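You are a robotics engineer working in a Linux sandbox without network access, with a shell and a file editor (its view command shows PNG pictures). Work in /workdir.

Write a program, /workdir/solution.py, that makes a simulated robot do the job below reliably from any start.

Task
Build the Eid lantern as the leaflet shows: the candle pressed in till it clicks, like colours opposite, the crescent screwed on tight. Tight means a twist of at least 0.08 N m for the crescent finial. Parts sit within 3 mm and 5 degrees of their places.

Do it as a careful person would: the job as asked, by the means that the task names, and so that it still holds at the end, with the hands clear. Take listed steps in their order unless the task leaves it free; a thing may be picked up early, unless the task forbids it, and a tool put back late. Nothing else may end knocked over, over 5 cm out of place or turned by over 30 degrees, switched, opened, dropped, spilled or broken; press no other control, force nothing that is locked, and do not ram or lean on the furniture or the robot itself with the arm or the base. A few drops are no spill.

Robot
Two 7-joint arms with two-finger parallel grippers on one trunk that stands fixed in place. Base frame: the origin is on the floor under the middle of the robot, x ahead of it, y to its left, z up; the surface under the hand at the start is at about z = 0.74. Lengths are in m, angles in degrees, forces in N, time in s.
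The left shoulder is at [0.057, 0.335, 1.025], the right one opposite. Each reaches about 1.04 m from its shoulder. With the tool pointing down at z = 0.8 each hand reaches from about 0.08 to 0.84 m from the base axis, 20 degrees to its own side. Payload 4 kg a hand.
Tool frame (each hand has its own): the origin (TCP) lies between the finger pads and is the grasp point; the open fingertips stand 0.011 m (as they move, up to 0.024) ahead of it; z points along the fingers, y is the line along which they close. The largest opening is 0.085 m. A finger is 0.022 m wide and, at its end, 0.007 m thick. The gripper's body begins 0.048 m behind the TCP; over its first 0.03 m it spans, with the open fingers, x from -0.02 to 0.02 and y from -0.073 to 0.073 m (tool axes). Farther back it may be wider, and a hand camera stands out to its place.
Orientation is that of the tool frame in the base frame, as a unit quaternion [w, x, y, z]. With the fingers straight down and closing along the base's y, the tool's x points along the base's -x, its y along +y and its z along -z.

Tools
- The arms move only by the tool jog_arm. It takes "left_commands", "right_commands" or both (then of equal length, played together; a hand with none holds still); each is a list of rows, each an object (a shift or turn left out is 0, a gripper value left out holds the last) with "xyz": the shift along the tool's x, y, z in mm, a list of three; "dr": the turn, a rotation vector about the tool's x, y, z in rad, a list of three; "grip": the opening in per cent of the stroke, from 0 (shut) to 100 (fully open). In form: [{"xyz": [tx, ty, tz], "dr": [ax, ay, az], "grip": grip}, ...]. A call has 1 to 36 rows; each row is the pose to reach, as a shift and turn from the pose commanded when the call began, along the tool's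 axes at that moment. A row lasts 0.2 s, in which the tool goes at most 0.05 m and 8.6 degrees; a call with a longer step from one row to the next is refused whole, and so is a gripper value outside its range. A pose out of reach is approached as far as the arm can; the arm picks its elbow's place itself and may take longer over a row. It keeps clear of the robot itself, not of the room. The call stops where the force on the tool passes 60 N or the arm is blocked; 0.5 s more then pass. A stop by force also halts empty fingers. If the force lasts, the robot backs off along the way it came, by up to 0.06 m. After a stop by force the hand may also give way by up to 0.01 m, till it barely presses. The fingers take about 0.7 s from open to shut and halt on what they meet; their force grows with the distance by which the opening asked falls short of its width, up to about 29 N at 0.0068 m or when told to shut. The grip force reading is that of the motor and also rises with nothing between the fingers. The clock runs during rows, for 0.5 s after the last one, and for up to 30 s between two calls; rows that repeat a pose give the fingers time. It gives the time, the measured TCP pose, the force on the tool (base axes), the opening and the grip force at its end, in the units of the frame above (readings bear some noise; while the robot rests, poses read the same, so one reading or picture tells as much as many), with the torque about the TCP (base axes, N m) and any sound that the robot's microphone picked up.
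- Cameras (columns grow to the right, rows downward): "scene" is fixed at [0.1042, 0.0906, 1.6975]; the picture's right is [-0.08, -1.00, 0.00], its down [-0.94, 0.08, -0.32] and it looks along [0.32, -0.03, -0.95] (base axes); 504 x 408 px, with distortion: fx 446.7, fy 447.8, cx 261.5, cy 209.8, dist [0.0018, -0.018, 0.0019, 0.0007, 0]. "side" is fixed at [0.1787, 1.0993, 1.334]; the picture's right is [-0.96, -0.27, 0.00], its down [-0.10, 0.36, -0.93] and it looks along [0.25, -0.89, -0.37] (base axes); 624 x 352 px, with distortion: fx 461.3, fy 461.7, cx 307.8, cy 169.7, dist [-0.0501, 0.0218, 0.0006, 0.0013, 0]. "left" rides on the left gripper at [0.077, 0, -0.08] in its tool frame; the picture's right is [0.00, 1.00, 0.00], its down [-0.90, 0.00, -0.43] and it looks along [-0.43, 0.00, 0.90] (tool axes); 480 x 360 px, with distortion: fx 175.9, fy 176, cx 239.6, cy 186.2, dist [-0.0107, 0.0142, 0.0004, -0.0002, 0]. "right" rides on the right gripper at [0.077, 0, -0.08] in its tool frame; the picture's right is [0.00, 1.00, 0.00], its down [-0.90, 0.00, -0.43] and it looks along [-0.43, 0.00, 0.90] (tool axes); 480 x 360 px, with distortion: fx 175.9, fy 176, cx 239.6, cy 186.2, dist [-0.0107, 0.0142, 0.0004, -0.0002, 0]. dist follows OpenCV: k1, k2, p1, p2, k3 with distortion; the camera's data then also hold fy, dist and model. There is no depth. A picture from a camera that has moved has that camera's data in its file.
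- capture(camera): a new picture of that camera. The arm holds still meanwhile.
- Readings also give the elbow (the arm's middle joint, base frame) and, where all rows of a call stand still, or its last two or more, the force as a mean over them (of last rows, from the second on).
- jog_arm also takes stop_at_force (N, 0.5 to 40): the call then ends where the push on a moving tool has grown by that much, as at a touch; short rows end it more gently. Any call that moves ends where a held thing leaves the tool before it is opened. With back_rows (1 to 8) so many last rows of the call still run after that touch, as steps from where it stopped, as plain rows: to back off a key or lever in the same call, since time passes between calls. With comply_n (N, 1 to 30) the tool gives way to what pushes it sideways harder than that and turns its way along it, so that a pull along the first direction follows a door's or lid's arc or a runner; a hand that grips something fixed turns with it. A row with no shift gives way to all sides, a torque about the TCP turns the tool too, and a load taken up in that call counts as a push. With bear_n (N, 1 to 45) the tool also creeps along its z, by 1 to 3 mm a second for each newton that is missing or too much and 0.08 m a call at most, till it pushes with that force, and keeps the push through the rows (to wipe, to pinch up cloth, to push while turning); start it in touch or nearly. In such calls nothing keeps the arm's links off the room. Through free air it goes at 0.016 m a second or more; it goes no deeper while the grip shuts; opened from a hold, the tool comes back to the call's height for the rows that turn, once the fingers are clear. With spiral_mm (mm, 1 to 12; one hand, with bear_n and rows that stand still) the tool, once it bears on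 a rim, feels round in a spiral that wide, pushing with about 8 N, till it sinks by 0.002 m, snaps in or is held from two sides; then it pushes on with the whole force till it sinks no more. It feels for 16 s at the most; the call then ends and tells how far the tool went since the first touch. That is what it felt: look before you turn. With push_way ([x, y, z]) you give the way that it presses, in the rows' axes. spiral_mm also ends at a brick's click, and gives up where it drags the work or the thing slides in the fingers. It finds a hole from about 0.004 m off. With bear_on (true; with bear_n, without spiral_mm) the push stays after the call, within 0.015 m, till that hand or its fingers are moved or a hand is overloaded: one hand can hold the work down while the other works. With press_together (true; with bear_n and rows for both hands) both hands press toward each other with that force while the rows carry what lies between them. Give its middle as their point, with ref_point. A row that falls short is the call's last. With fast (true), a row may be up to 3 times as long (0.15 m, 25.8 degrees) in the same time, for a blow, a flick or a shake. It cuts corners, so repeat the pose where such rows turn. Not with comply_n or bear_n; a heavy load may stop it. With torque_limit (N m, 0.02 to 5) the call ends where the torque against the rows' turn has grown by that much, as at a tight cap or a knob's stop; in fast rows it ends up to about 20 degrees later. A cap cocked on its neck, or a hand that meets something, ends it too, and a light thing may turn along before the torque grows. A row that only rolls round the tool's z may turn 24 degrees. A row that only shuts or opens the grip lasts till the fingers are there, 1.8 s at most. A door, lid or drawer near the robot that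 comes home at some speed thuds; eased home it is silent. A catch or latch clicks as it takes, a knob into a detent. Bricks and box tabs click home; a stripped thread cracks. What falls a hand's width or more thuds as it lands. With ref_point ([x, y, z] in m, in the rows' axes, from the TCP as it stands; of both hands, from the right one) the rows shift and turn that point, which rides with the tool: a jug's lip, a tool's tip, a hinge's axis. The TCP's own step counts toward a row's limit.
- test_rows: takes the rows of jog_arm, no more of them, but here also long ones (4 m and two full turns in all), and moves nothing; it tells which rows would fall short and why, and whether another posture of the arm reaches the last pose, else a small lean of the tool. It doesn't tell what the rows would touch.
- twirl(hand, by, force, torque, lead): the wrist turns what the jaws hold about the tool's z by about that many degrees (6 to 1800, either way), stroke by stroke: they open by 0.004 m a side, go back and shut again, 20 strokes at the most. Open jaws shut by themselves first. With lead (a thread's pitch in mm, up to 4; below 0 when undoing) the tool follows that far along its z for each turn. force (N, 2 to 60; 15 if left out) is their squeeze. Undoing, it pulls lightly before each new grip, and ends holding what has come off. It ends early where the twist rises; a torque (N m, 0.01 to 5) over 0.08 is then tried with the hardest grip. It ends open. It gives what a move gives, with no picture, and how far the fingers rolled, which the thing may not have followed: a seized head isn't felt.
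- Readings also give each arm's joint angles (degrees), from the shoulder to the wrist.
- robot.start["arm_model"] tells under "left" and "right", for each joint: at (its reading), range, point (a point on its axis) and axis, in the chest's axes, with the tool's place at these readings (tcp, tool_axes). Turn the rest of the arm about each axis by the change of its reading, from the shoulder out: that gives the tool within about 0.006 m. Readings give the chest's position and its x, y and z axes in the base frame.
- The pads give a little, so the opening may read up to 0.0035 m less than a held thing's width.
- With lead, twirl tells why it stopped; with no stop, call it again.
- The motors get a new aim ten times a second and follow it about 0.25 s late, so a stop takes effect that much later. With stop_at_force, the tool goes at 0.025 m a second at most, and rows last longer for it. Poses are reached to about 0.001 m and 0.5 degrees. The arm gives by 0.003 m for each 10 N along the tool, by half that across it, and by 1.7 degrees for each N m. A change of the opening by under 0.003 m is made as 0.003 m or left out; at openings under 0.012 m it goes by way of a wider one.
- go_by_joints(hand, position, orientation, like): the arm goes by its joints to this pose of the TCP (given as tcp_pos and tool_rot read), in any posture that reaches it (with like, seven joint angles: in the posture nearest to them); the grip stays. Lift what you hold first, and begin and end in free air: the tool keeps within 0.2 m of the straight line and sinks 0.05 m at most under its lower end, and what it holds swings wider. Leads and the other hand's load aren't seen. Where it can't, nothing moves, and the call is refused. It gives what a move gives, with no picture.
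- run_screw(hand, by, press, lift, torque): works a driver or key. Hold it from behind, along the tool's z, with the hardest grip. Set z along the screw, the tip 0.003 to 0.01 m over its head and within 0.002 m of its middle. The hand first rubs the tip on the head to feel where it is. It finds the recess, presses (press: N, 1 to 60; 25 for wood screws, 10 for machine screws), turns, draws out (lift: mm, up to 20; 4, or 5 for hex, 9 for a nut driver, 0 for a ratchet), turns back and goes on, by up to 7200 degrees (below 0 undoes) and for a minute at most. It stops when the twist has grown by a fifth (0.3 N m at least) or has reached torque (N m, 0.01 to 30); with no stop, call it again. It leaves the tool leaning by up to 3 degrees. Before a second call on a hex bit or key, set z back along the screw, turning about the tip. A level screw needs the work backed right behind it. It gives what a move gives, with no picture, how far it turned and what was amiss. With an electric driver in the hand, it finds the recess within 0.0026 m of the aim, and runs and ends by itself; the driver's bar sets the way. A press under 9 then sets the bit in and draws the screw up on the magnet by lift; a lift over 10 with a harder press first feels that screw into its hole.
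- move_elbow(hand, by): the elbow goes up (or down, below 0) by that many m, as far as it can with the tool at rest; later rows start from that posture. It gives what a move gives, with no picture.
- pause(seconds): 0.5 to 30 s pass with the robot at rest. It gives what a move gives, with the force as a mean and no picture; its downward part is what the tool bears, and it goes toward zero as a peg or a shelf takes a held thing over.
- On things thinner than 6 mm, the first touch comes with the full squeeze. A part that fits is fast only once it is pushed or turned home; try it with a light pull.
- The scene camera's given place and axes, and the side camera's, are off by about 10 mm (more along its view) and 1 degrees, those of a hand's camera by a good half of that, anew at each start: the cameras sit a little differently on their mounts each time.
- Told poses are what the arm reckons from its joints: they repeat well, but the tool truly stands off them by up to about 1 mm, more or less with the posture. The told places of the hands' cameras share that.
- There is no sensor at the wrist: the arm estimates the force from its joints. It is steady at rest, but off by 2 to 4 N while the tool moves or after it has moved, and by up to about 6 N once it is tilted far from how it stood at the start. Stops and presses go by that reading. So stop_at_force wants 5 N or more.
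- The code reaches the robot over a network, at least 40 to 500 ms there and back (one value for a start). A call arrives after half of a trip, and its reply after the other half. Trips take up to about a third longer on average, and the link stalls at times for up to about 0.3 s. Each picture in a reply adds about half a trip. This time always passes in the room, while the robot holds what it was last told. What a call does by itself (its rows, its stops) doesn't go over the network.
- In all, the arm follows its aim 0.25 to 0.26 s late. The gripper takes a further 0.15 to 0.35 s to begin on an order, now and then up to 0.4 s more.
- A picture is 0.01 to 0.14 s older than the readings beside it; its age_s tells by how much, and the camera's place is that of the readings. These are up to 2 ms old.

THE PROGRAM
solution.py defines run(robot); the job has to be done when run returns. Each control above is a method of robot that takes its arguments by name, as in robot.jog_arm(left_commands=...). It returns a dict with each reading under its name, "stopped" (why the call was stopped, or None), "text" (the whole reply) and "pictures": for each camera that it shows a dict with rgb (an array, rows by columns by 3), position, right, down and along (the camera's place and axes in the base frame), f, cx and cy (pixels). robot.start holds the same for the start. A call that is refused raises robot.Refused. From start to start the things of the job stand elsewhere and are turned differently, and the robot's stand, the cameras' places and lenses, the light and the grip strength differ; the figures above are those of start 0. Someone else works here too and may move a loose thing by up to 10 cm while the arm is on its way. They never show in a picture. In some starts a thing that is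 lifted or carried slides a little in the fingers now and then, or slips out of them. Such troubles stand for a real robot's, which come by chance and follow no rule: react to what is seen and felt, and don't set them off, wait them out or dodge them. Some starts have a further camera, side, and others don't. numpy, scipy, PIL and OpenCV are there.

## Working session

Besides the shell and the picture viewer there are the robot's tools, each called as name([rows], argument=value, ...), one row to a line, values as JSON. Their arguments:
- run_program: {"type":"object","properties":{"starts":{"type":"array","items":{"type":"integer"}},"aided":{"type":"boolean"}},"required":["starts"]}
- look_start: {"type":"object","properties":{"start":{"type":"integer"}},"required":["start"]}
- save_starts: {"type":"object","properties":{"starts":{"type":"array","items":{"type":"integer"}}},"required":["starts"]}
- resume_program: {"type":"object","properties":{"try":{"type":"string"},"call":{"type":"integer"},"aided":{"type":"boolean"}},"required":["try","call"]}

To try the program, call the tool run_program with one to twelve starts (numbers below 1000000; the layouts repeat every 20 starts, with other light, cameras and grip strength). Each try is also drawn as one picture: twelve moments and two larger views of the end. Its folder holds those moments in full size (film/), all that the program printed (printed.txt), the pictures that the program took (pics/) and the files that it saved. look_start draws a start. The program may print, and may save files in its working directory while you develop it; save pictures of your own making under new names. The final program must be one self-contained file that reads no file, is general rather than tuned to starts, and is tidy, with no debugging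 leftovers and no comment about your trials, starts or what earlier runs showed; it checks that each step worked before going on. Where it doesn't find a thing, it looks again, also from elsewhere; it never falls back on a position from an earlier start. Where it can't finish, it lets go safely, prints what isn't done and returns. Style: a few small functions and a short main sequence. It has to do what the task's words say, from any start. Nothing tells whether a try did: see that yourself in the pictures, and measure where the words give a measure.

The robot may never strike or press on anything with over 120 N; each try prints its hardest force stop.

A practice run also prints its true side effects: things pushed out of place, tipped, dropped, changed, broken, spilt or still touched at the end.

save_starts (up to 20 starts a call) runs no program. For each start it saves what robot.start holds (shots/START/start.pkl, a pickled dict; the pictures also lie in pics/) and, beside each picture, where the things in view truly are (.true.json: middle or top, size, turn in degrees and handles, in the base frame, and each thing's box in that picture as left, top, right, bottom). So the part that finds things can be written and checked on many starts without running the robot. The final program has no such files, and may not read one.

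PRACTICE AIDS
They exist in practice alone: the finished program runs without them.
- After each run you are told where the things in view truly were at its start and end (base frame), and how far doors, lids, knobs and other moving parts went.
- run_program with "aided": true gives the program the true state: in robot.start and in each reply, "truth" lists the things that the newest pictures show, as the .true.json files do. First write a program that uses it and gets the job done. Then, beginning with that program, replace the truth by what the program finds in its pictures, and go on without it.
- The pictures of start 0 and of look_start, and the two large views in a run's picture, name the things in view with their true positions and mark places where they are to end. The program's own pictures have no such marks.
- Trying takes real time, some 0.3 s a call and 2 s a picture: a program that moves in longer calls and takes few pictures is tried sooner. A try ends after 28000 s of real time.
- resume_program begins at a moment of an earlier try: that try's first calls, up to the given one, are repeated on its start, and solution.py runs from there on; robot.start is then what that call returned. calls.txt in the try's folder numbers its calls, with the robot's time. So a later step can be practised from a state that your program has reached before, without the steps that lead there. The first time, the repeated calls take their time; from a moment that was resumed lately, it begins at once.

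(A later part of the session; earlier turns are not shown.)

run_program(starts=[35,36,38,39,54], aided=true)

```text
start 35: the program ran to its end; ended at 621 s after 252 calls; force stops 0; side effects: none; picture: runs/034_start35/film.png
truly, at the start (base frame, m): corner post middle [0.472, 0.277, 0.812], turned -90.0 degrees; corner post middle [0.472, 0.212, 0.812], turned -90.0 degrees; corner post middle [0.542, 0.277, 0.812], turned -90.0 degrees; corner post middle [0.542, 0.212, 0.812], turned -90.0 degrees; red window pane middle [0.472, -0.163, 0.797], turned -90.0 degrees; blue window pane middle [0.472, -0.263, 0.797], turned -90.0 degrees; red window pane middle [0.542, -0.263, 0.797], turned -90.0 degrees; blue window pane middle [0.542, -0.163, 0.797], turned -90.0 degrees; lantern roof middle [0.348, 0.233, 0.778], turned -144.0 degrees; battery candle middle [0.276, -0.081, 0.764], turned -159.0 degrees; crescent finial middle [0.312, -0.023, 0.759], turned 3.0 degrees; lantern base middle [0.467, 0.007, 0.759], turned -90.0 degrees; lantern jig middle [0.427, 0.007, 0.751], turned -90.0 degrees; leaflet middle [0.749, 0.068, 0.873], turned -97.0 degrees
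truly, at the end (base frame, m): corner post middle [0.508, 0.048, 0.816], turned 179.0 degrees; corner post middle [0.508, -0.034, 0.816], turned -180.0 degrees; corner post middle [0.426, 0.048, 0.816], turned -90.0 degrees; corner post middle [0.426, -0.034, 0.816], turned -90.0 degrees; red window pane middle [0.472, -0.163, 0.797], turned -90.0 degrees; blue window pane middle [0.472, -0.263, 0.797], turned -90.0 degrees; red window pane middle [0.542, -0.263, 0.797], turned -90.0 degrees; blue window pane middle [0.542, -0.163, 0.797], turned -90.0 degrees; lantern roof middle [0.347, 0.233, 0.778], turned -144.0 degrees; battery candle middle [0.467, 0.007, 0.785], turned 101.0 degrees; crescent finial middle [0.32, -0.033, 0.759], turned -8.0 degrees
Giving up, as end of practice. Not fitted: red pane, red pane, blue pane, blue pane, roof, finial

start 36: the program ran to its end; ended at 697 s after 278 calls; force stops 0; side effects: none; picture: runs/034_start36/film.png
truly, at the start (base frame, m): corner post middle [0.422, 0.277, 0.812], turned -90.0 degrees; corner post middle [0.422, 0.212, 0.812], turned -90.0 degrees; corner post middle [0.492, 0.277, 0.812], turned -90.0 degrees; corner post middle [0.492, 0.212, 0.812], turned -90.0 degrees; red window pane middle [0.422, -0.163, 0.797], turned -90.0 degrees; blue window pane middle [0.422, -0.263, 0.797], turned -90.0 degrees; red window pane middle [0.492, -0.263, 0.797], turned -90.0 degrees; blue window pane middle [0.492, -0.163, 0.797], turned -90.0 degrees; lantern roof middle [0.318, 0.249, 0.778], turned -5.0 degrees; battery candle middle [0.241, -0.153, 0.764], turned -132.0 degrees; crescent finial middle [0.313, 0.069, 0.759], turned -138.0 degrees; lantern base middle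 [0.417, 0.007, 0.759], turned -90.0 degrees; leaflet middle [0.715, 0.018, 0.873], turned -85.0 degrees; lantern jig middle [0.377, 0.007, 0.751], turned -90.0 degrees
truly, at the end (base frame, m): corner post middle [0.457, 0.048, 0.816], turned 0.0 degrees; corner post middle [0.457, -0.034, 0.816], turned -90.0 degrees; corner post middle [0.375, 0.048, 0.816], turned -90.0 degrees; corner post middle [0.375, -0.034, 0.816], turned -90.0 degrees; red window pane middle [0.422, -0.163, 0.797], turned -90.0 degrees; blue window pane middle [0.422, -0.263, 0.797], turned -90.0 degrees; red window pane middle [0.492, -0.263, 0.797], turned -90.0 degrees; blue window pane middle [0.492, -0.163, 0.797], turned -90.0 degrees; lantern roof middle [0.318, 0.249, 0.778], turned -5.0 degrees; battery candle middle [0.416, 0.007, 0.785], turned -146.0 degrees; crescent finial middle [0.314, 0.071, 0.759], turned -138.0 degrees
Giving up, as end of practice. Not fitted: red pane, red pane, blue pane, blue pane, roof, finial

start 38: the program ran to its end; ended at 861 s after 177 calls; force stops 0; side effects: lantern candle is still touched; picture: runs/034_start38/film.png
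truly, at the start (base frame, m): corner post middle [0.422, 0.227, 0.812], turned -90.0 degrees; corner post middle [0.422, 0.162, 0.812], turned -90.0 degrees; corner post middle [0.492, 0.227, 0.812], turned -90.0 degrees; corner post middle [0.492, 0.162, 0.812], turned -90.0 degrees; red window pane middle [0.422, -0.213, 0.797], turned -90.0 degrees; blue window pane middle [0.422, -0.313, 0.797], turned -90.0 degrees; red window pane middle [0.492, -0.313, 0.797], turned -90.0 degrees; blue window pane middle [0.492, -0.213, 0.797], turned -90.0 degrees; lantern roof middle [0.283, 0.192, 0.778], turned 139.0 degrees; battery candle middle [0.236, 0.033, 0.764], turned -64.0 degrees; crescent finial middle [0.388, -0.178, 0.759], turned -8.0 degrees; lantern base middle [0.417, -0.043, 0.759], turned -90.0 degrees; lantern jig middle [0.377, -0.043, 0.751], turned -90.0 degrees; leaflet middle [0.702, 0.016, 0.873], turned -98.0 degrees
truly, at the end (base frame, m): corner post middle [0.422, 0.227, 0.812], turned -90.0 degrees; corner post middle [0.422, 0.162, 0.812], turned -90.0 degrees; corner post middle [0.492, 0.227, 0.812], turned -90.0 degrees; corner post middle [0.492, 0.162, 0.812], turned -90.0 degrees; red window pane middle [0.422, -0.213, 0.797], turned -90.0 degrees; blue window pane middle [0.422, -0.313, 0.797], turned -90.0 degrees; red window pane middle [0.492, -0.313, 0.797], turned -90.0 degrees; blue window pane middle [0.492, -0.213, 0.797], turned -90.0 degrees; lantern roof middle [0.283, 0.192, 0.778], turned 139.0 degrees; battery candle middle [0.152, 0.048, 0.759], turned -21.0 degrees; crescent finial middle [0.389, -0.178, 0.759], turned -8.0 degrees
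Giving up, as the candle could not be fitted. Not fitted: candle, post, post, post, post, red pane, red pane, blue pane, blue pane, roof, finial

start 39: the program ran to its end; ended at 158 s after 88 calls; force stops 0; side effects: none; picture: runs/034_start39/film.png
truly, at the start (base frame, m): corner post middle [0.572, 0.277, 0.812], turned -90.0 degrees; corner post middle [0.572, 0.212, 0.812], turned -90.0 degrees; corner post middle [0.642, 0.277, 0.812], turned -90.0 degrees; corner post middle [0.642, 0.212, 0.812], turned -90.0 degrees; red window pane middle [0.572, -0.163, 0.797], turned -90.0 degrees; blue window pane middle [0.572, -0.263, 0.797], turned -90.0 degrees; red window pane middle [0.642, -0.263, 0.797], turned -90.0 degrees; blue window pane middle [0.642, -0.163, 0.797], turned -90.0 degrees; lantern roof middle [0.458, 0.234, 0.778], turned 69.0 degrees; battery candle middle [0.532, -0.102, 0.764], turned -104.0 degrees; crescent finial middle [0.451, -0.074, 0.759], turned -62.0 degrees; lantern base middle [0.567, 0.007, 0.759], turned -90.0 degrees; lantern jig middle [0.527, 0.007, 0.751], turned -90.0 degrees
truly, at the end (base frame, m): corner post middle [0.572, 0.277, 0.812], turned -90.0 degrees; corner post middle [0.572, 0.212, 0.812], turned -90.0 degrees; corner post middle [0.642, 0.277, 0.812], turned -90.0 degrees; corner post middle [0.642, 0.212, 0.812], turned -90.0 degrees; red window pane middle [0.572, -0.163, 0.797], turned -90.0 degrees; blue window pane middle [0.572, -0.263, 0.797], turned -90.0 degrees; red window pane middle [0.642, -0.263, 0.797], turned -90.0 degrees; blue window pane middle [0.642, -0.163, 0.797], turned -90.0 degrees; lantern roof middle [0.458, 0.234, 0.778], turned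 69.0 degrees; battery candle middle [0.532, -0.102, 0.764], turned -104.0 degrees; crescent finial middle [0.451, -0.074, 0.759], turned -62.0 degrees
Giving up, as the right camera does not show the base well enough. Not fitted: candle, post, post, post, post, pane, pane, pane, pane, roof, finial

start 54: the program ran to its end; ended at 847 s after 348 calls; force stops 0; side effects: none; picture: runs/034_start54/film.png
truly, at the start (base frame, m): corner post middle [0.522, 0.277, 0.812], turned -90.0 degrees; corner post middle [0.522, 0.212, 0.812], turned -90.0 degrees; corner post middle [0.592, 0.277, 0.812], turned -90.0 degrees; corner post middle [0.592, 0.212, 0.812], turned -90.0 degrees; red window pane middle [0.522, -0.163, 0.797], turned -90.0 degrees; blue window pane middle [0.522, -0.263, 0.797], turned -90.0 degrees; red window pane middle [0.592, -0.263, 0.797], turned -90.0 degrees; blue window pane middle [0.592, -0.163, 0.797], turned -90.0 degrees; lantern roof middle [0.373, 0.051, 0.778], turned 75.0 degrees; battery candle middle [0.427, -0.086, 0.764], turned 73.0 degrees; crescent finial middle [0.468, -0.273, 0.759], turned 158.0 degrees; lantern base middle [0.517, 0.007, 0.759], turned -90.0 degrees; lantern jig middle [0.477, 0.007, 0.751], turned -90.0 degrees; leaflet middle [0.791, 0.059, 0.873], turned -98.0 degrees
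truly, at the end (base frame, m): corner post middle [0.558, 0.048, 0.816], turned 0.0 degrees; corner post middle [0.558, -0.034, 0.816], turned -89.0 degrees; corner post middle [0.476, 0.048, 0.816], turned -180.0 degrees; corner post middle [0.476, -0.034, 0.816], turned -90.0 degrees; red window pane middle [0.522, -0.163, 0.797], turned -90.0 degrees; blue window pane middle [0.522, -0.263, 0.797], turned -90.0 degrees; red window pane middle [0.592, -0.263, 0.797], turned -90.0 degrees; blue window pane middle [0.592, -0.163, 0.797], turned -90.0 degrees; lantern roof middle [0.373, 0.051, 0.778], turned 75.0 degrees; battery candle middle [0.517, 0.007, 0.785], turned 69.0 degrees; crescent finial middle [0.469, -0.273, 0.759], turned 158.0 degrees
Giving up, as end of practice. Not fitted: red pane, red pane, blue pane, blue pane, roof, finial
```

```bash
cd /workdir; for d in runs/034_*; do echo == $d; awk '/DROPPED/{f=1} f' $d/log.txt | grep "DROPPED\|MISS\|FITTED\|shove \|RIM\|inspect.* t[1-9][0-9]\|PUSH" | cut -c1-140 | head -50; done
```

```text
== runs/034_start35
 111 #20 DROPPED candle [-134.2 -56.3 869.8 -124.5 -0.3 1.9] 
 111 #20 MISS dropped for practice 
 136 #25 inspect finial 0.665 [-144.1 -20.5 759.0 -7.8 0.0 90.0]  TRUE [-147.0 -40.0 759.0] y-8.0 t90
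 163 #27 FITTED candle 
 188 #30 DROPPED post [19.3 102.2 949.4 90.0 1.8 0.3] 
 188 #30 MISS dropped for practice 
 247 #37 inspect post 0.443 [19.4 102.6 755.1 79.9 78.1 -9.9]  TRUE [19.0 152.0 764.0] y-90.0 t78
 346 #47 FITTED post 
 382 #51 FITTED post 
 407 #54 DROPPED post [29.9 137.9 950.0 127.4 -0.1 1.4] 
 407 #54 MISS dropped for practice 
 552 #67 FITTED post 
 579 #70 DROPPED post [74.0 266.4 950.6 89.8 0.0 -2.3] 
 579 #70 MISS dropped for practice 
 588 #72 inspect post 0.33 [74.6 271.8 766.7 -1.6 0.3 -15.5]  TRUE [75.0 286.0 815.0] y-90.0 t16
 618 #74 FITTED post 
== runs/034_start36
 129 #22 DROPPED candle [-119.4 -108.5 870.0 150.8 1.0 -0.6] 
 129 #22 MISS dropped for practice 
 174 #27 FITTED candle 
 196 #30 DROPPED post [38.3 -11.1 950.1 89.7 1.1 -1.7] 
 196 #30 MISS dropped for practice 
 257 #37 FITTED post 
 279 #40 DROPPED post [-44.2 -36.5 948.6 89.9 1.7 -1.5] 
 279 #40 MISS dropped for practice 
 311 #45 FITTED post 
 338 #48 DROPPED post [19.4 146.8 949.9 131.5 2.5 1.0] 
 338 #48 MISS dropped for practice 
 450 #59 inspect post 0.509 [-43.1 131.4 754.0 174.5 0.0 90.0]  TRUE [-39.0 181.0 754.0] y-5.0 t90
 513 #65 FITTED post 
 540 #68 DROPPED post [-13.1 101.6 949.1 90.0 1.5 -2.1] 
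 540 #68 MISS dropped for practice 
 694 #83 FITTED post 
== runs/034_start38
 118 #22 DROPPED candle [-34.4 13.0 870.5 142.1 0.2 0.7] 
 118 #22 MISS dropped for practice 
 174 #28 inspect candle 0.592 [-258.4 108.6 758.0 158.8 -37.8 -90.8]  TRUE [-265.0 91.0 759.0] y-21.0 t90
 188 #30 inspect candle 0.642 [-258.0 107.6 758.8 -21.1 0.0 90.0]  TRUE [-265.0 91.0 759.0] y-21.0 t90
 188 #30 MISS there is no way to move the candle 
 228 #32 inspect candle 0.629 [-258.2 107.9 758.8 -20.3 0.0 90.0]  TRUE [-265.0 91.0 759.0] y-21.0 t90
 228 #32 MISS there is no way to move the candle 
 262 #34 inspect candle 0.632 [-258.0 108.2 758.8 -20.7 0.0 90.0]  TRUE [-265.0 91.0 759.0] y-21.0 t90
 262 #34 MISS there is no way to move the candle 
 297 #36 inspect candle 0.66 [-258.2 108.0 758.8 -21.2 0.0 90.0]  TRUE [-265.0 91.0 759.0] y-21.0 t90
 297 #36 MISS there is no way to move the candle 
 330 #38 inspect candle 0.642 [-257.9 107.9 758.8 -21.3 0.0 90.0]  TRUE [-265.0 91.0 759.0] y-21.0 t90
 330 #38 MISS there is no way to move the candle 
 371 #40 inspect candle 0.681 [-258.1 107.7 758.8 -21.5 0.0 90.0]  TRUE [-265.0 91.0 759.0] y-21.0 t90
 371 #40 MISS there is no way to move the candle 
 405 #42 inspect candle 0.669 [-257.8 107.7 758.8 -21.3 -0.0 90.0]  TRUE [-265.0 91.0 759.0] y-21.0 t90
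 405 #42 MISS there is no way to move the candle 
 440 #44 inspect candle 0.633 [-258.1 107.6 758.8 -21.1 0.0 90.0]  TRUE [-265.0 91.0 759.0] y-21.0 t90
 440 #44 MISS there is no way to move the candle 
 474 #46 inspect candle 0.671 [-258.1 107.6 758.8 -21.4 0.0 90.0]  TRUE [-265.0 91.0 759.0] y-21.0 t90
 474 #46 MISS there is no way to move the candle 
 508 #48 inspect candle 0.611 [-258.1 107.6 758.8 -21.0 0.0 90.0]  TRUE [-265.0 91.0 759.0] y-21.0 t90
 508 #48 MISS there is no way to move the candle 
 545 #50 inspect candle 0.654 [-259.1 107.1 758.8 -20.1 0.0 90.0]  TRUE [-265.0 91.0 759.0] y-21.0 t90
 545 #50 MISS there is no way to move the candle 
 582 #52 inspect candle 0.626 [-258.6 106.6 758.8 -21.4 0.0 90.0]  TRUE [-265.0 91.0 759.0] y-21.0 t90
 582 #52 MISS there is no way to move the candle 
 620 #54 inspect candle 0.608 [-258.7 107.2 758.8 -21.1 0.0 90.0]  TRUE [-265.0 91.0 759.0] y-21.0 t90
 620 #54 MISS there is no way to move the candle 
 654 #56 inspect candle 0.636 [-258.2 107.3 758.8 -21.1 0.0 90.0]  TRUE [-265.0 91.0 759.0] y-21.0 t90
 654 #56 MISS there is no way to move the candle 
 688 #58 inspect candle 0.643 [-258.2 107.4 758.8 -21.2 0.0 90.0]  TRUE [-265.0 91.0 759.0] y-21.0 t90
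 688 #58 MISS there is no way to move the candle 
 721 #60 inspect candle 0.64 [-258.2 107.5 758.8 -21.1 0.0 90.0]  TRUE [-265.0 91.0 759.0] y-21.0 t90
 721 #60 MISS there is no way to move the candle 
 756 #62 inspect candle 0.576 [-258.0 107.5 758.8 -21.3 0.0 90.0]  TRUE [-265.0 91.0 759.0] y-21.0 t90
 756 #62 MISS there is no way to move the candle 
 791 #64 inspect candle 0.653 [-257.7 107.5 758.8 -21.6 0.0 90.0]  TRUE [-265.0 91.0 759.0] y-21.0 t90
 791 #64 MISS there is no way to move the candle 
 826 #66 inspect candle 0.63 [-258.2 107.3 758.8 -21.0 0.0 90.0]  TRUE [-265.0 91.0 759.0] y-21.0 t90
 826 #66 MISS there is no way to move the candle 
== runs/034_start39
== runs/034_start54
 135 #22 DROPPED candle [-68.9 -68.1 869.6 -125.0 -0.7 3.1] 
 135 #22 MISS dropped for practice 
 144 #24 inspect candle 0.544 [-94.6 -71.6 764.8 -31.5 0.0 90.0]  TRUE [-104.0 -87.0 765.0] y148.0 t90
 219 #32 inspect finial 0.689 [-54.9 -298.2 759.0 157.7 0.0 90.0]  TRUE [-48.0 -280.0 759.0] y158.0 t90
 233 #33 MISS the candle has moved 
 305 #42 FITTED candle 
 342 #46 FITTED post 
 362 #49 DROPPED post [46.5 133.0 950.1 89.9 -3.3 1.9] 
 362 #49 MISS dropped for practice 
 506 #62 FITTED post 
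 532 #65 DROPPED post [3.4 270.1 949.9 89.8 -2.4 1.3] 
 532 #65 MISS dropped for practice 
 539 #67 inspect post -0.0224 [3.9 268.4 762.0 1.1 0.0 0.0]  TRUE [36.0 212.0 770.0] y-101.0 t90
 562 #72 inspect post 0.512 [11.5 254.5 770.0 29.3 0.0 90.0]  TRUE [36.0 212.0 770.0] y-101.0 t90
 619 #78 inspect post 0.575 [-174.2 -79.2 754.0 30.0 0.0 90.0]  TRUE [-150.0 -121.0 754.0] y178.0 t90
 677 #82 FITTED post 
 703 #85 DROPPED post [70.9 266.9 949.8 89.7 1.3 -2.6] 
 703 #85 MISS dropped for practice 
 711 #87 inspect post 0.535 [74.1 274.0 768.9 1.4 0.5 -29.1]  TRUE [74.0 299.0 813.0] y-90.0 t29
 722 #89 inspect post 0.607 [74.2 273.8 768.7 0.4 0.0 -29.0]  TRUE [74.0 299.0 813.0] y-90.0 t29
 742 #90 MISS the left arm stopped short (stopped in row 9 (left hand): the held thing left the tool; the commanded pose is now the measured
 782 #97 inspect post 0.529 [22.0 195.3 770.0 179.2 0.0 90.0]  TRUE [23.0 243.0 770.0] y-62.0 t90
 843 #101 FITTED post 
```

```bash
cd /workdir && cut -c1-150 runs/034_start39/log.txt | head -60; grep -h " cal " runs/03[2-4]*/log.txt | awk '{print $4}' | sort -n | awk '{a[NR]=$1} END{print NR, a[1],a[int(NR*.01)],a[int(NR*.05)],a[int(NR*.1)],a[int(NR*.5)]}'; for d in runs/03[2-4]*; do echo -n "$(basename $d) "; grep " cal \|tuned" $d/log.txt | awk '{if($3=="cal") printf "%.2f ",$4; else printf "[%s] ",$4}'; echo; done
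```

```text
  18 #1 base left 0.628 [86.6 6.7 758.8 0.6 0.3 -0.0] 
  20 #2 cal 0.69 
  22 #3 cal 0.758 
  26 #4 cal 0.708 
  28 #5 cal 0.784 
  33 #6 cal 0.781 
  35 #7 cal 0.789 
  35 #7 tuned 0.142 [1.1 0.4 -3.7 0.6 -0.2 -0.5] [567.7 7.7 -0.7 -0.1 0.0 0.0] 
  43 #8 cal 0.432 
  46 #9 cal 0.443 
  49 #10 cal 0.369 
  52 #11 cal 0.44 
  56 #12 cal 0.432 
  58 #13 cal 0.461 
  66 #14 base left 0.663 [0.2 0.2 764.4 -0.0 -0.7 0.2] 
  68 #15 cal 0.704 
  70 #16 cal 0.766 
  74 #17 cal 0.707 
  77 #18 cal 0.8 
  81 #19 cal 0.79 
  83 #20 cal 0.797 
  83 #20 tuned 0.136 [1.2 0.2 -3.6 0.6 -0.2 -0.6] [567.6 7.6 -0.8 -0.1 0.0 0.0] 
  91 #21 cal 0.405 
  93 #22 cal 0.452 
  96 #23 cal 0.357 
  99 #24 cal 0.439 
 104 #25 cal 0.468 
 106 #26 cal 0.449 
 114 #27 base left 0.684 [0.5 0.3 764.8 -0.0 -0.5 0.0] 
 116 #28 cal 0.688 
 118 #29 cal 0.754 
 121 #30 cal 0.7 
 124 #31 cal 0.8 
 128 #32 cal 0.774 
 130 #33 cal 0.795 
 130 #33 tuned 0.145 [1.3 0.8 -3.7 0.5 -0.2 -0.4] [567.6 7.6 -0.6 -0.1 0.0 0.0] 
 139 #34 cal 0.436 
 141 #35 cal 0.452 
 144 #36 cal 0.337 
 147 #37 cal 0.442 
 152 #38 cal 0.504 
 154 #39 cal 0.422 
312 0.337 0.369 0.452 0.688 0.795
032_start20 0.78 0.81 0.74 0.85 0.84 0.86 0.75 [0.152] 0.83 0.89 0.74 0.86 0.88 0.86 0.78 [0.0758] 
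032_start21 0.77 0.87 0.75 0.87 0.85 0.85 0.75 [0.117] 0.76 0.83 0.70 0.85 0.81 0.83 0.80 [0.087] 
032_start22 0.74 0.80 0.71 0.80 0.80 0.83 0.67 [0.13] 0.79 0.88 0.74 0.87 0.85 0.84 0.81 [0.107] 
032_start23 0.75 0.76 0.72 0.75 0.79 0.83 0.65 [0.14] 0.82 0.86 0.71 0.85 0.83 0.84 [0.102] 
032_start24 0.72 0.81 0.71 0.77 0.82 0.81 0.69 [0.118] 0.78 0.84 0.72 0.81 0.81 0.84 0.77 [0.131] 
032_start25 0.77 0.83 0.76 0.86 0.86 0.85 [0.0801] 0.77 0.84 0.67 0.78 0.78 0.80 0.70 [0.157] 
032_start26 0.83 0.87 0.76 0.84 0.86 0.90 0.75 [0.132] 0.84 0.89 0.76 0.89 0.88 0.87 0.84 [0.0897] 
032_start27 0.79 0.79 0.72 0.80 0.80 0.82 [0.125] 0.77 0.82 0.68 0.81 0.79 0.79 [0.151] 
032_start28 0.80 0.85 0.76 0.85 0.86 0.86 0.76 [0.0956] 0.77 0.85 0.70 0.82 0.83 0.79 0.78 [0.126] 
032_start29 0.74 0.79 0.74 0.80 0.83 0.85 0.72 [0.213] 0.80 0.85 0.72 0.86 0.84 0.84 0.81 [0.146] 
033_start30 0.77 0.84 0.76 0.83 0.87 0.86 0.70 [0.104] 0.76 0.80 0.67 0.80 0.79 0.81 0.68 [0.156] 
033_start31 0.72 0.81 0.72 0.81 0.80 0.81 0.68 [0.113] 0.69 0.78 0.60 0.70 0.74 0.75 0.66 [0.152] 
033_start32 0.76 0.85 0.74 0.80 0.83 0.84 0.74 [0.145] 0.81 0.88 0.72 0.87 0.87 0.86 0.78 [0.143] 
033_start33 0.75 0.83 0.74 0.82 0.85 0.85 0.77 [0.139] 0.83 0.89 0.72 0.85 0.85 0.86 0.78 [0.0819] 
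033_start34 0.69 0.73 0.67 0.74 0.76 0.78 0.63 [0.156] 0.76 0.86 0.70 0.82 0.83 0.82 0.79 [0.164] 
033_start37 0.72 0.83 0.72 0.81 0.85 0.83 0.75 [0.126] 0.76 0.85 0.70 0.82 0.85 0.81 0.79 [0.0981] 
034_start35 0.73 0.81 0.72 0.79 0.79 0.83 0.69 [0.134] 0.81 0.87 0.76 0.87 0.88 0.87 0.84 [0.0871] 
034_start36 0.74 0.84 0.72 0.79 0.82 0.81 0.73 [0.175] 0.78 0.86 0.72 0.84 0.85 0.84 0.73 [0.0953] 
034_start38 0.80 0.88 0.71 0.81 0.81 0.85 0.68 [0.135] 0.80 0.88 0.73 0.85 0.84 0.86 0.79 [0.146] 
034_start39 0.69 0.76 0.71 0.78 0.78 0.79 [0.142] 0.43 0.44 0.37 0.44 0.43 0.46 0.70 0.77 0.71 0.80 0.79 0.80 [0.136] 0.41 0.45 0.36 0.44 0.47 0.45 0.69 0.75 0.70 0.80 0.77 0.80 [0.145] 0.44 0.45 0.34 0.44 0.50 0.42 
034_start54 0.74 0.77 0.72 0.80 0.82 0.80 0.71 [0.181] 0.78 0.86 0.71 0.85 0.82 0.85 0.80 [0.109] 
```

```bash
cd /workdir && ls && ls runs | tail -20 && wc -l src/*.py && cat runs/034_start39/log.txt | head -60
```

```text
dev
pics
runs
shots
solution.py
src
src_015
src_020
src_025
src_031
start0
v
032_start21
032_start22
032_start23
032_start24
032_start25
032_start26
032_start27
032_start28
032_start29
033_start30
033_start31
033_start32
033_start33
033_start34
033_start37
034_start35
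034_start36
034_start38
034_start39
034_start54
  109 src/a_head.py
  156 src/b_shapes.py
  201 src/c_vision.py
  171 src/d_hand.py
  187 src/e_find.py
  380 src/f_task.py
 1204 total
  18 #1 base left 0.628 [86.6 6.7 758.8 0.6 0.3 -0.0] 
  20 #2 cal 0.69 
  22 #3 cal 0.758 
  26 #4 cal 0.708 
  28 #5 cal 0.784 
  33 #6 cal 0.781 
  35 #7 cal 0.789 
  35 #7 tuned 0.142 [1.1 0.4 -3.7 0.6 -0.2 -0.5] [567.7 7.7 -0.7 -0.1 0.0 0.0] 
  43 #8 cal 0.432 
  46 #9 cal 0.443 
  49 #10 cal 0.369 
  52 #11 cal 0.44 
  56 #12 cal 0.432 
  58 #13 cal 0.461 
  66 #14 base left 0.663 [0.2 0.2 764.4 -0.0 -0.7 0.2] 
  68 #15 cal 0.704 
  70 #16 cal 0.766 
  74 #17 cal 0.707 
  77 #18 cal 0.8 
  81 #19 cal 0.79 
  83 #20 cal 0.797 
  83 #20 tuned 0.136 [1.2 0.2 -3.6 0.6 -0.2 -0.6] [567.6 7.6 -0.8 -0.1 0.0 0.0] 
  91 #21 cal 0.405 
  93 #22 cal 0.452 
  96 #23 cal 0.357 
  99 #24 cal 0.439 
 104 #25 cal 0.468 
 106 #26 cal 0.449 
 114 #27 base left 0.684 [0.5 0.3 764.8 -0.0 -0.5 0.0] 
 116 #28 cal 0.688 
 118 #29 cal 0.754 
 121 #30 cal 0.7 
 124 #31 cal 0.8 
 128 #32 cal 0.774 
 130 #33 cal 0.795 
 130 #33 tuned 0.145 [1.3 0.8 -3.7 0.5 -0.2 -0.4] [567.6 7.6 -0.6 -0.1 0.0 0.0] 
 139 #34 cal 0.436 
 141 #35 cal 0.452 
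 144 #36 cal 0.337 
 147 #37 cal 0.442 
 152 #38 cal 0.504 
 154 #39 cal 0.422 
```

```bash
cd /workdir && cat src/a_head.py src/b_shapes.py
```

```text
"""Builds the Eid lantern: candle, four posts, red panes, blue panes, roof, crescent finial.

Poses are 4 x 4 matrices in the bench frame: its origin lies on the floor under the lantern's base
and its x points away from the robot. Poses are in metres and degrees, the sizes of things in mm.
"""
import itertools
from contextlib import suppress
from copy import copy
from dataclasses import dataclass, replace

import cv2
import numpy as np
from scipy.optimize import least_squares
from scipy.spatial.transform import Rotation

TABLE, BOARD, RACK, FLOOR = 0.740, 0.746, 0.762, 0.766  # FLOOR is the top of the lantern's base
UP = np.array([0.0, 0.0, 1.0])
CORNERS = [(1, -1), (-1, -1), (1, 1), (-1, 1)]
CUBE = np.array(list(itertools.product((-1, 1), repeat=3)))
CHANCE = np.random.default_rng(0)


class Stuck(Exception):
    """The job cannot go on."""


class Missed(Stuck):
    """An attempt failed; another one may succeed."""


# ---------------------------------------------------------------- poses and boxes

def frame(x=0.0, y=0.0, z=0.0, yaw=0.0, pitch=0.0, roll=0.0):
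    pose = np.eye(4)
    pose[:3, :3] = Rotation.from_euler('ZYX', [yaw, pitch, roll], degrees=True).as_matrix()
    pose[:3, 3] = x, y, z
    return pose


def apply(pose, points):
    return points @ pose[:3, :3].T + pose[:3, 3]


def inverse(pose):
    return np.linalg.inv(pose)


def unit(v):
    return v / (np.linalg.norm(v, axis=-1, keepdims=True) + 1e-12)


def raised(pose, by):
    return frame(z=by) @ pose


def backed(pose, by):
    """A hand's pose drawn back as nearly upward as the part between its fingers allows."""
    return frame(*by * unit(UP - pose[2, 1] * pose[:3, 1])) @ pose


def lean(pose):
    return np.degrees(np.arccos(np.clip(pose[2, 2], -1, 1)))


def distance(one, other):
    return np.linalg.norm(one[:3, 3] - other[:3, 3])


def aside(one, other):
    return np.linalg.norm(one[:2, 3] - other[:2, 3])


def turns(step, end=360):
    return np.array([frame(yaw=yaw) for yaw in np.arange(0, end, step)])


def box(width, depth, z0, z1, x=0.0, y=0.0):
    """A box, as the map that takes the cube from -1 to 1 onto it."""
    size = np.diag([width / 2000, depth / 2000, (z1 - z0) / 2000, 1])
    return (frame(x / 1000, y / 1000, (z0 + z1) / 2000) @ size)[None]


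def bottom(boxes):
    return boxes[..., 2, 3] - abs(boxes[..., 2, :3]).sum(-1)


def swollen(boxes, by):
    return boxes * np.concatenate([1 + by / np.linalg.norm(boxes[..., :3], axis=1), np.ones((len(boxes), 1))], 1)[:, None]


def gap(boxes, others):
    """The least distance between two sets of boxes; below 0 where they overlap."""
    one, other = np.broadcast_arrays(boxes.reshape(-1, 1, 4, 4), others)
    sides = np.concatenate([one[..., :3, :3], other[..., :3, :3]], -1).swapaxes(-1, -2)
    across = np.cross(sides[..., :3, None, :], sides[..., None, 3:, :]).reshape(*sides.shape[:2], 9, 3)
    axes = unit(np.concatenate([sides, across + 1e-9], -2))
    apart = abs(axes @ (one - other)[..., :3, 3:])[..., 0] - abs(axes @ sides.swapaxes(-1, -2)).sum(-1)
    return apart.max(-1).min()


def hidden(eye, points, boxes):
    """Per point: whether one of the boxes stands between the eye and it."""
    into = inverse(boxes)
    start, ray = (into @ np.r_[eye, 1])[:, None, :3], (points - eye) @ into[:, :3, :3].swapaxes(1, 2) + 1e-9
    low, high = (-1 - start) / ray, (1 - start) / ray
    enter, leave = np.minimum(low, high).max(-1), np.maximum(low, high).min(-1)
    return ((0 < enter) & (enter < np.minimum(leave, 0.985))).any(0)


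# ---------------------------------------------------------------- what the parts look like
# A shape is a table of edge samples: point, tangent, the normals of the two faces that meet
# there, and the colour that is stronger inside the edge than outside.

GREEN, NOT_GREEN, GOLD, WARM, WHITE, DARK, RED, BLUE, STRAW, SHADE = range(10)


def rectangle(w, h, x=0.0, y=0.0):
    return np.array([(-w, -h), (w, -h), (w, h), (-w, h)]) / 2 + (x, y)


def arc(r, x=0.0, y=0.0, start=0, end=345, count=24):
    a = np.radians(np.linspace(start, end, count))
    return np.c_[x + r * np.cos(a), y + r * np.sin(a)]


def prism(outline, z0, z1, colour, place=np.eye(4), gap=4.0):
    """Edges of an anticlockwise outline drawn out from z0 to z1; a flat mark if the two are equal."""
    corners = np.c_[outline, np.zeros(len(outline))]
    sides = np.roll(corners, -1, 0) - corners
    normals = np.cross(unit(sides), UP)
    rows = []
    for k, (corner, side, normal) in enumerate(zip(corners, sides, normals)):
        count = max(1, round(np.linalg.norm(side) / gap))
        for p in corner + np.outer((np.arange(count) + 0.5) / count, side):
            rows.append([p + z1 * UP, unit(side), UP, normal if z1 > z0 else 0.02 * normal - UP])
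            if z1 > z0:
                rows.append([p + z0 * UP, unit(side), -UP, normal])
        rows += [[corner + z * UP, UP, normals[k - 1], normal] for z in np.arange(z0 + gap / 2, z1 - 1, gap)]
    rows = np.array(rows) @ place[:3, :3].T
    rows[:, 0] = rows[:, 0] / 1000 + place[:3, 3]
    return np.c_[rows.reshape(-1, 12), np.full(len(rows), colour)].astype(np.float32)


UPRIGHT = frame(roll=90)
HOLES = np.vstack([prism(rectangle(10, 10, 41 * i, 41 * j), 0, 0, DARK, gap=2.5) for i, j in CORNERS])
PLINTH = np.vstack([HOLES, prism(rectangle(112, 112), -20, 0, GREEN, gap=7)])
BASE = np.vstack([PLINTH, prism(arc(21.5), 6, 6, WARM), prism(arc(19), 6, 6, GREEN)])
CANDLE = np.vstack([prism(arc(18.8), 0, 19.5, WHITE), prism(arc(18.8), 19.5, 19.5, WHITE),
                    prism(arc(4, end=330, count=12), 22.6, 32.8, WARM, gap=2)])
ROOF = np.vstack([prism(rectangle(108, 108), 0, 4.5, GREEN, gap=6), prism(arc(38.4), 15, 15, WARM),
                  prism(arc(14.5), 34, 56, GREEN),
                  *[prism(arc(3.75, 41 * i, 41 * j, 0, 315, 8), 4.5, 4.5, NOT_GREEN) for i, j in CORNERS]])
CRESCENT = np.vstack([arc(13.8, 0, 30.8, 145, 395, 15), arc(11.3, 0, 37.7, 346, 194, 9)])
FINIAL = np.vstack([prism(arc(12.4), 0, 14.8, GOLD, gap=3), prism(CRESCENT, -1.6, 1.6, GOLD, UPRIGHT)])
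PIN = np.vstack([prism(arc(3, end=315, count=8), 104, 110, GOLD, gap=2), prism(arc(1.6, end=270, count=4), 114, 114, GOLD)])
POSTED = np.vstack([PLINTH, *[PIN + np.r_[0.041 * i, 0.041 * j, np.zeros(11)] for i, j in CORNERS]]).astype(np.float32)
POST = np.vstack([PIN, prism(rectangle(16, 16), -1.5, 104, STRAW), prism(rectangle(9.4, 9.4), -14, -2, STRAW),
                  *[prism(rectangle(3.6, 92, y=50), 8, 8, SHADE, turn @ UPRIGHT, gap=4) for turn in turns(90)]])
FRAME = prism(rectangle(72, 102, y=51), -1.5, 1.5, GOLD, UPRIGHT)
ARCH = np.vstack([arc(32, -8, 62, 0, 75.5, 6), arc(32, 8, 62, 119.6, 180, 5), [(-24, 12), (24, 12)]])
PANES = {colour: np.vstack([FRAME, *[prism(ARCH, 1.5, 1.5, colour, turn @ UPRIGHT) for turn in turns(180)]])
         for colour in (RED, BLUE)}


# ---------------------------------------------------------------- the kit and its jig

@dataclass(eq=False)
class Part:
    name: str
    shape: np.ndarray
    boxes: np.ndarray
    telltale: tuple           # a colour, and points at which the part shows it
    rests: list               # the ways it can stand or lie loose, each turned all round; all but two are guesses
    alike: np.ndarray         # turns about its axis that make no difference in its seat
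    grips: list               # poses of the hand on it, each with the width between the fingers
    depth: float              # how far it goes into its seat
    push: float               # the force that seats it, in N
    sure: float               # the match above which two views surely show it
    marks: np.ndarray = None  # edges that show the holding hand how far it has slid
    righting: list = ()       # grips by which it can be turned upright when it lies
    shifting: list = ()       # further grips by which it can then at least be moved
    pose: np.ndarray = None   # where it was last seen
    whereabouts: tuple = ()   # x and y of where it was last measured, or left the hand
    mishandled: bool = False  # whether it may have come to lie anyhow
    blanks: tuple = ()        # places at which it has been looked for in vain since
    snags: tuple = ()         # places at which a grip on it has failed

    def middle(self):
        return (self.pose @ self.boxes)[0, :3, 3]

    def may_be_at(self, places):
        """Per place: whether it lies short of the leaflet, and the part has not just been looked for there in vain."""
        apart = np.linalg.norm(places[:, None] - np.reshape(self.blanks[-3:], (-1, 3)), axis=2)
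        return (places[:, 0] < 0.19) & (apart > 0.035).all(1)


def grips(width, place, step, pitches=(0,), past=0.0):
    """Grips with the fingertips at a place on a part, or so far past it, turned all round its z."""
    tip = frame(z=fingertip(width) - past)
    return [(place @ turn @ frame(pitch=pitch) @ tip, width) for turn in turns(step) for pitch in pitches]


def fingertip(opening):
    """How far the fingertips stand ahead of the TCP."""
    return 0.0245 - 0.0135 * (opening / 0.085) ** 2.2


def side_grips(width, sides, heights, pasts, pitches=(0,), yaw=90):
    """Grips from above on a part that lies on one of its sides, so many degrees apart."""
    return [grip for turn in turns(sides) for z in heights for past in pasts
            for grip in grips(width, turn @ frame(z=z, roll=-90) @ frame(yaw=yaw), 180, pitches, past)]


def face_grips(width, middle, depths):
    """Grips on the faces of a plate over each of its four edges, the fingertips so far from its middle."""
    edges = [middle @ frame(pitch=90 * k) @ frame(x, z=depths[k % 2]) for k in range(4) for x in (-0.02, 0, 0.02)]
    return [grip for edge in edges for grip in grips(width, edge, 180, (0, -30, 30))]


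def fallen(thickness, height, lift, tilt, step=12):
    """A part lying with its middle raised by so much and its top tilted up by so many degrees, turned all round."""
    return turns(step) @ frame(z=thickness / 2 + lift, roll=90 - tilt) @ frame(z=-height / 2)


def kit():
    """The candle, a post, a pane, the roof and the finial."""
    leans, props = (0, -15, 15), [(0, 0), (0.016, 0), (0.009, 10), (0.009, -10)]
    candle = Part('candle', CANDLE, box(36, 36, 0, 24), (WARM, [(0, 0, 0.027)]),
                  [fallen(0.0376, 0.0195, 0, 0), turns(360), fallen(0.0376, 0.0195, 0.0013, -46)], turns(30),
                  grips(0.0376, frame(z=0.0097), 15, leans), 0.006, 25, 0.45, CANDLE,
                  grips(0.0376, frame(z=0.015), 10, (62, 70), 0.006), grips(0.0376, frame(z=0.0097), 10, (90, 115, 140), 0.006))
    post = Part('post', POST, np.vstack([box(16, 16, 0, 104), box(6, 6, -14, 114)]), (GOLD, [(0, 0, 0.108)]),
                [fallen(0.016, 0.1, *prop, 6) for prop in props], turns(90), grips(0.016, frame(z=0.0675), 90, leans), 0.014, 15, 0.25, PIN,
                side_grips(0.016, 90, (0.04, 0.02), (0.005,)), side_grips(0.016, 90, (0.05, 0.02, 0.085), (0.005,), (0, -25, 25)))
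    pane = Part('pane', PANES[RED], box(72, 3, 0, 102), (GOLD, [(0, 0, 0.006), *[(x, 0, z) for x in (-0.03, 0.03) for z in (0.01, 0.05, 0.092)]]),
                [fallen(0.003, 0.102, *prop, 6) for prop in (*props, (0.035, 42))], turns(180), grips(0.003, frame(z=0.07), 180, leans), 0.104, 8, 0.25, None,
                side_grips(0.072, 180, (0.045, 0.035, 0.02), (0.006, 0.0025)), side_grips(0.072, 180, (0.05, 0.035, 0.02, 0.07, 0.088), (0.006, 0.0025), (0, -25, 25)) + face_grips(0.003, frame(z=0.051), (0.029, 0.014)))
    roof = Part('roof', ROOF, np.vstack([box(108, 108, 0, 5), box(70, 70, 0, 28), box(28, 28, 0, 56), box(6, 6, 0, 65)]),
                (GOLD, [(0.028, 0, 0.02)]), [turns(7.5, 90)], turns(90), grips(0.030, frame(z=0.0405), 15, leans), 0.010, 12, 0.4, ROOF,
                face_grips(0.0045, frame(z=0.00225, roll=90), (0.041, 0.041)))
    finial = Part('finial', FINIAL, box(26, 26, 0, 38), (GOLD, [(0, 0, 0.007)]),
                  [fallen(0.026, 0.03, 0, 0), turns(15, 180)], turns(30), grips(0.026, frame(z=0.0025), 180), 0.0035, 6, 0.4, FINIAL,
                  grips(0.026, frame(z=0.014, yaw=90), 180, (62, 70), 0.006),
                  side_grips(0.026, 180, (0.009,), (0.006, 0.0035), (0, -25, 25)) + side_grips(0.037, 180, (0.019,), (0.005, 0.0025), (0, -25, 25), 0))
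    return candle, post, pane, roof, finial


SEATS = [frame(), *[frame(0.041 * i, 0.041 * j) for i, j in CORNERS],  # on the base, in the order of the leaflet
         *[frame(yaw=yaw) @ frame(y=0.041) for yaw in (-90, 90, 0, 180)], frame(z=0.104), frame(z=0.160)]
POST_RACK = [frame(x, y, RACK) for y in (0.205, 0.27) for x in (0.005, 0.075)]
PANE_RACK = [frame(x, y, BOARD, 90) for y in (-0.17, -0.27) for x in (0.005, 0.075)]
GROUND = np.vstack([box(1200, 1600, 700, 740, 300), box(310, 680, 700, 746, -40), box(124, 124, 700, 758),
                    box(112, 112, 700, 766), box(43, 43, 700, 772),
                    box(110, 105, 700, 762, 40, 237.5), box(110, 200, 700, 762, 40, -220)])
KEEP_OUT = np.vstack([frame(0.17, 0, TABLE, pitch=33) @ box(400, 800, 0, 330, 200),
                      box(1000, 400, 700, 900, 0, 720), box(1000, 400, 700, 900, 0, -720)])
CUSHION = box(1200, 1600, 700, 812)  # as high as a loose part, wherever one may have been put


def spots(x, y, half_x, half_y, step=0.004):
    """Points of the board and the table, in a rectangle about x and y."""
    grid = np.mgrid[x - half_x:x + half_x:step, y - half_y:y + half_y:step].reshape(2, -1).T
    return np.c_[grid, np.where((abs(grid - (-0.04, 0)) < (0.155, 0.34)).all(1), BOARD, TABLE)]
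```

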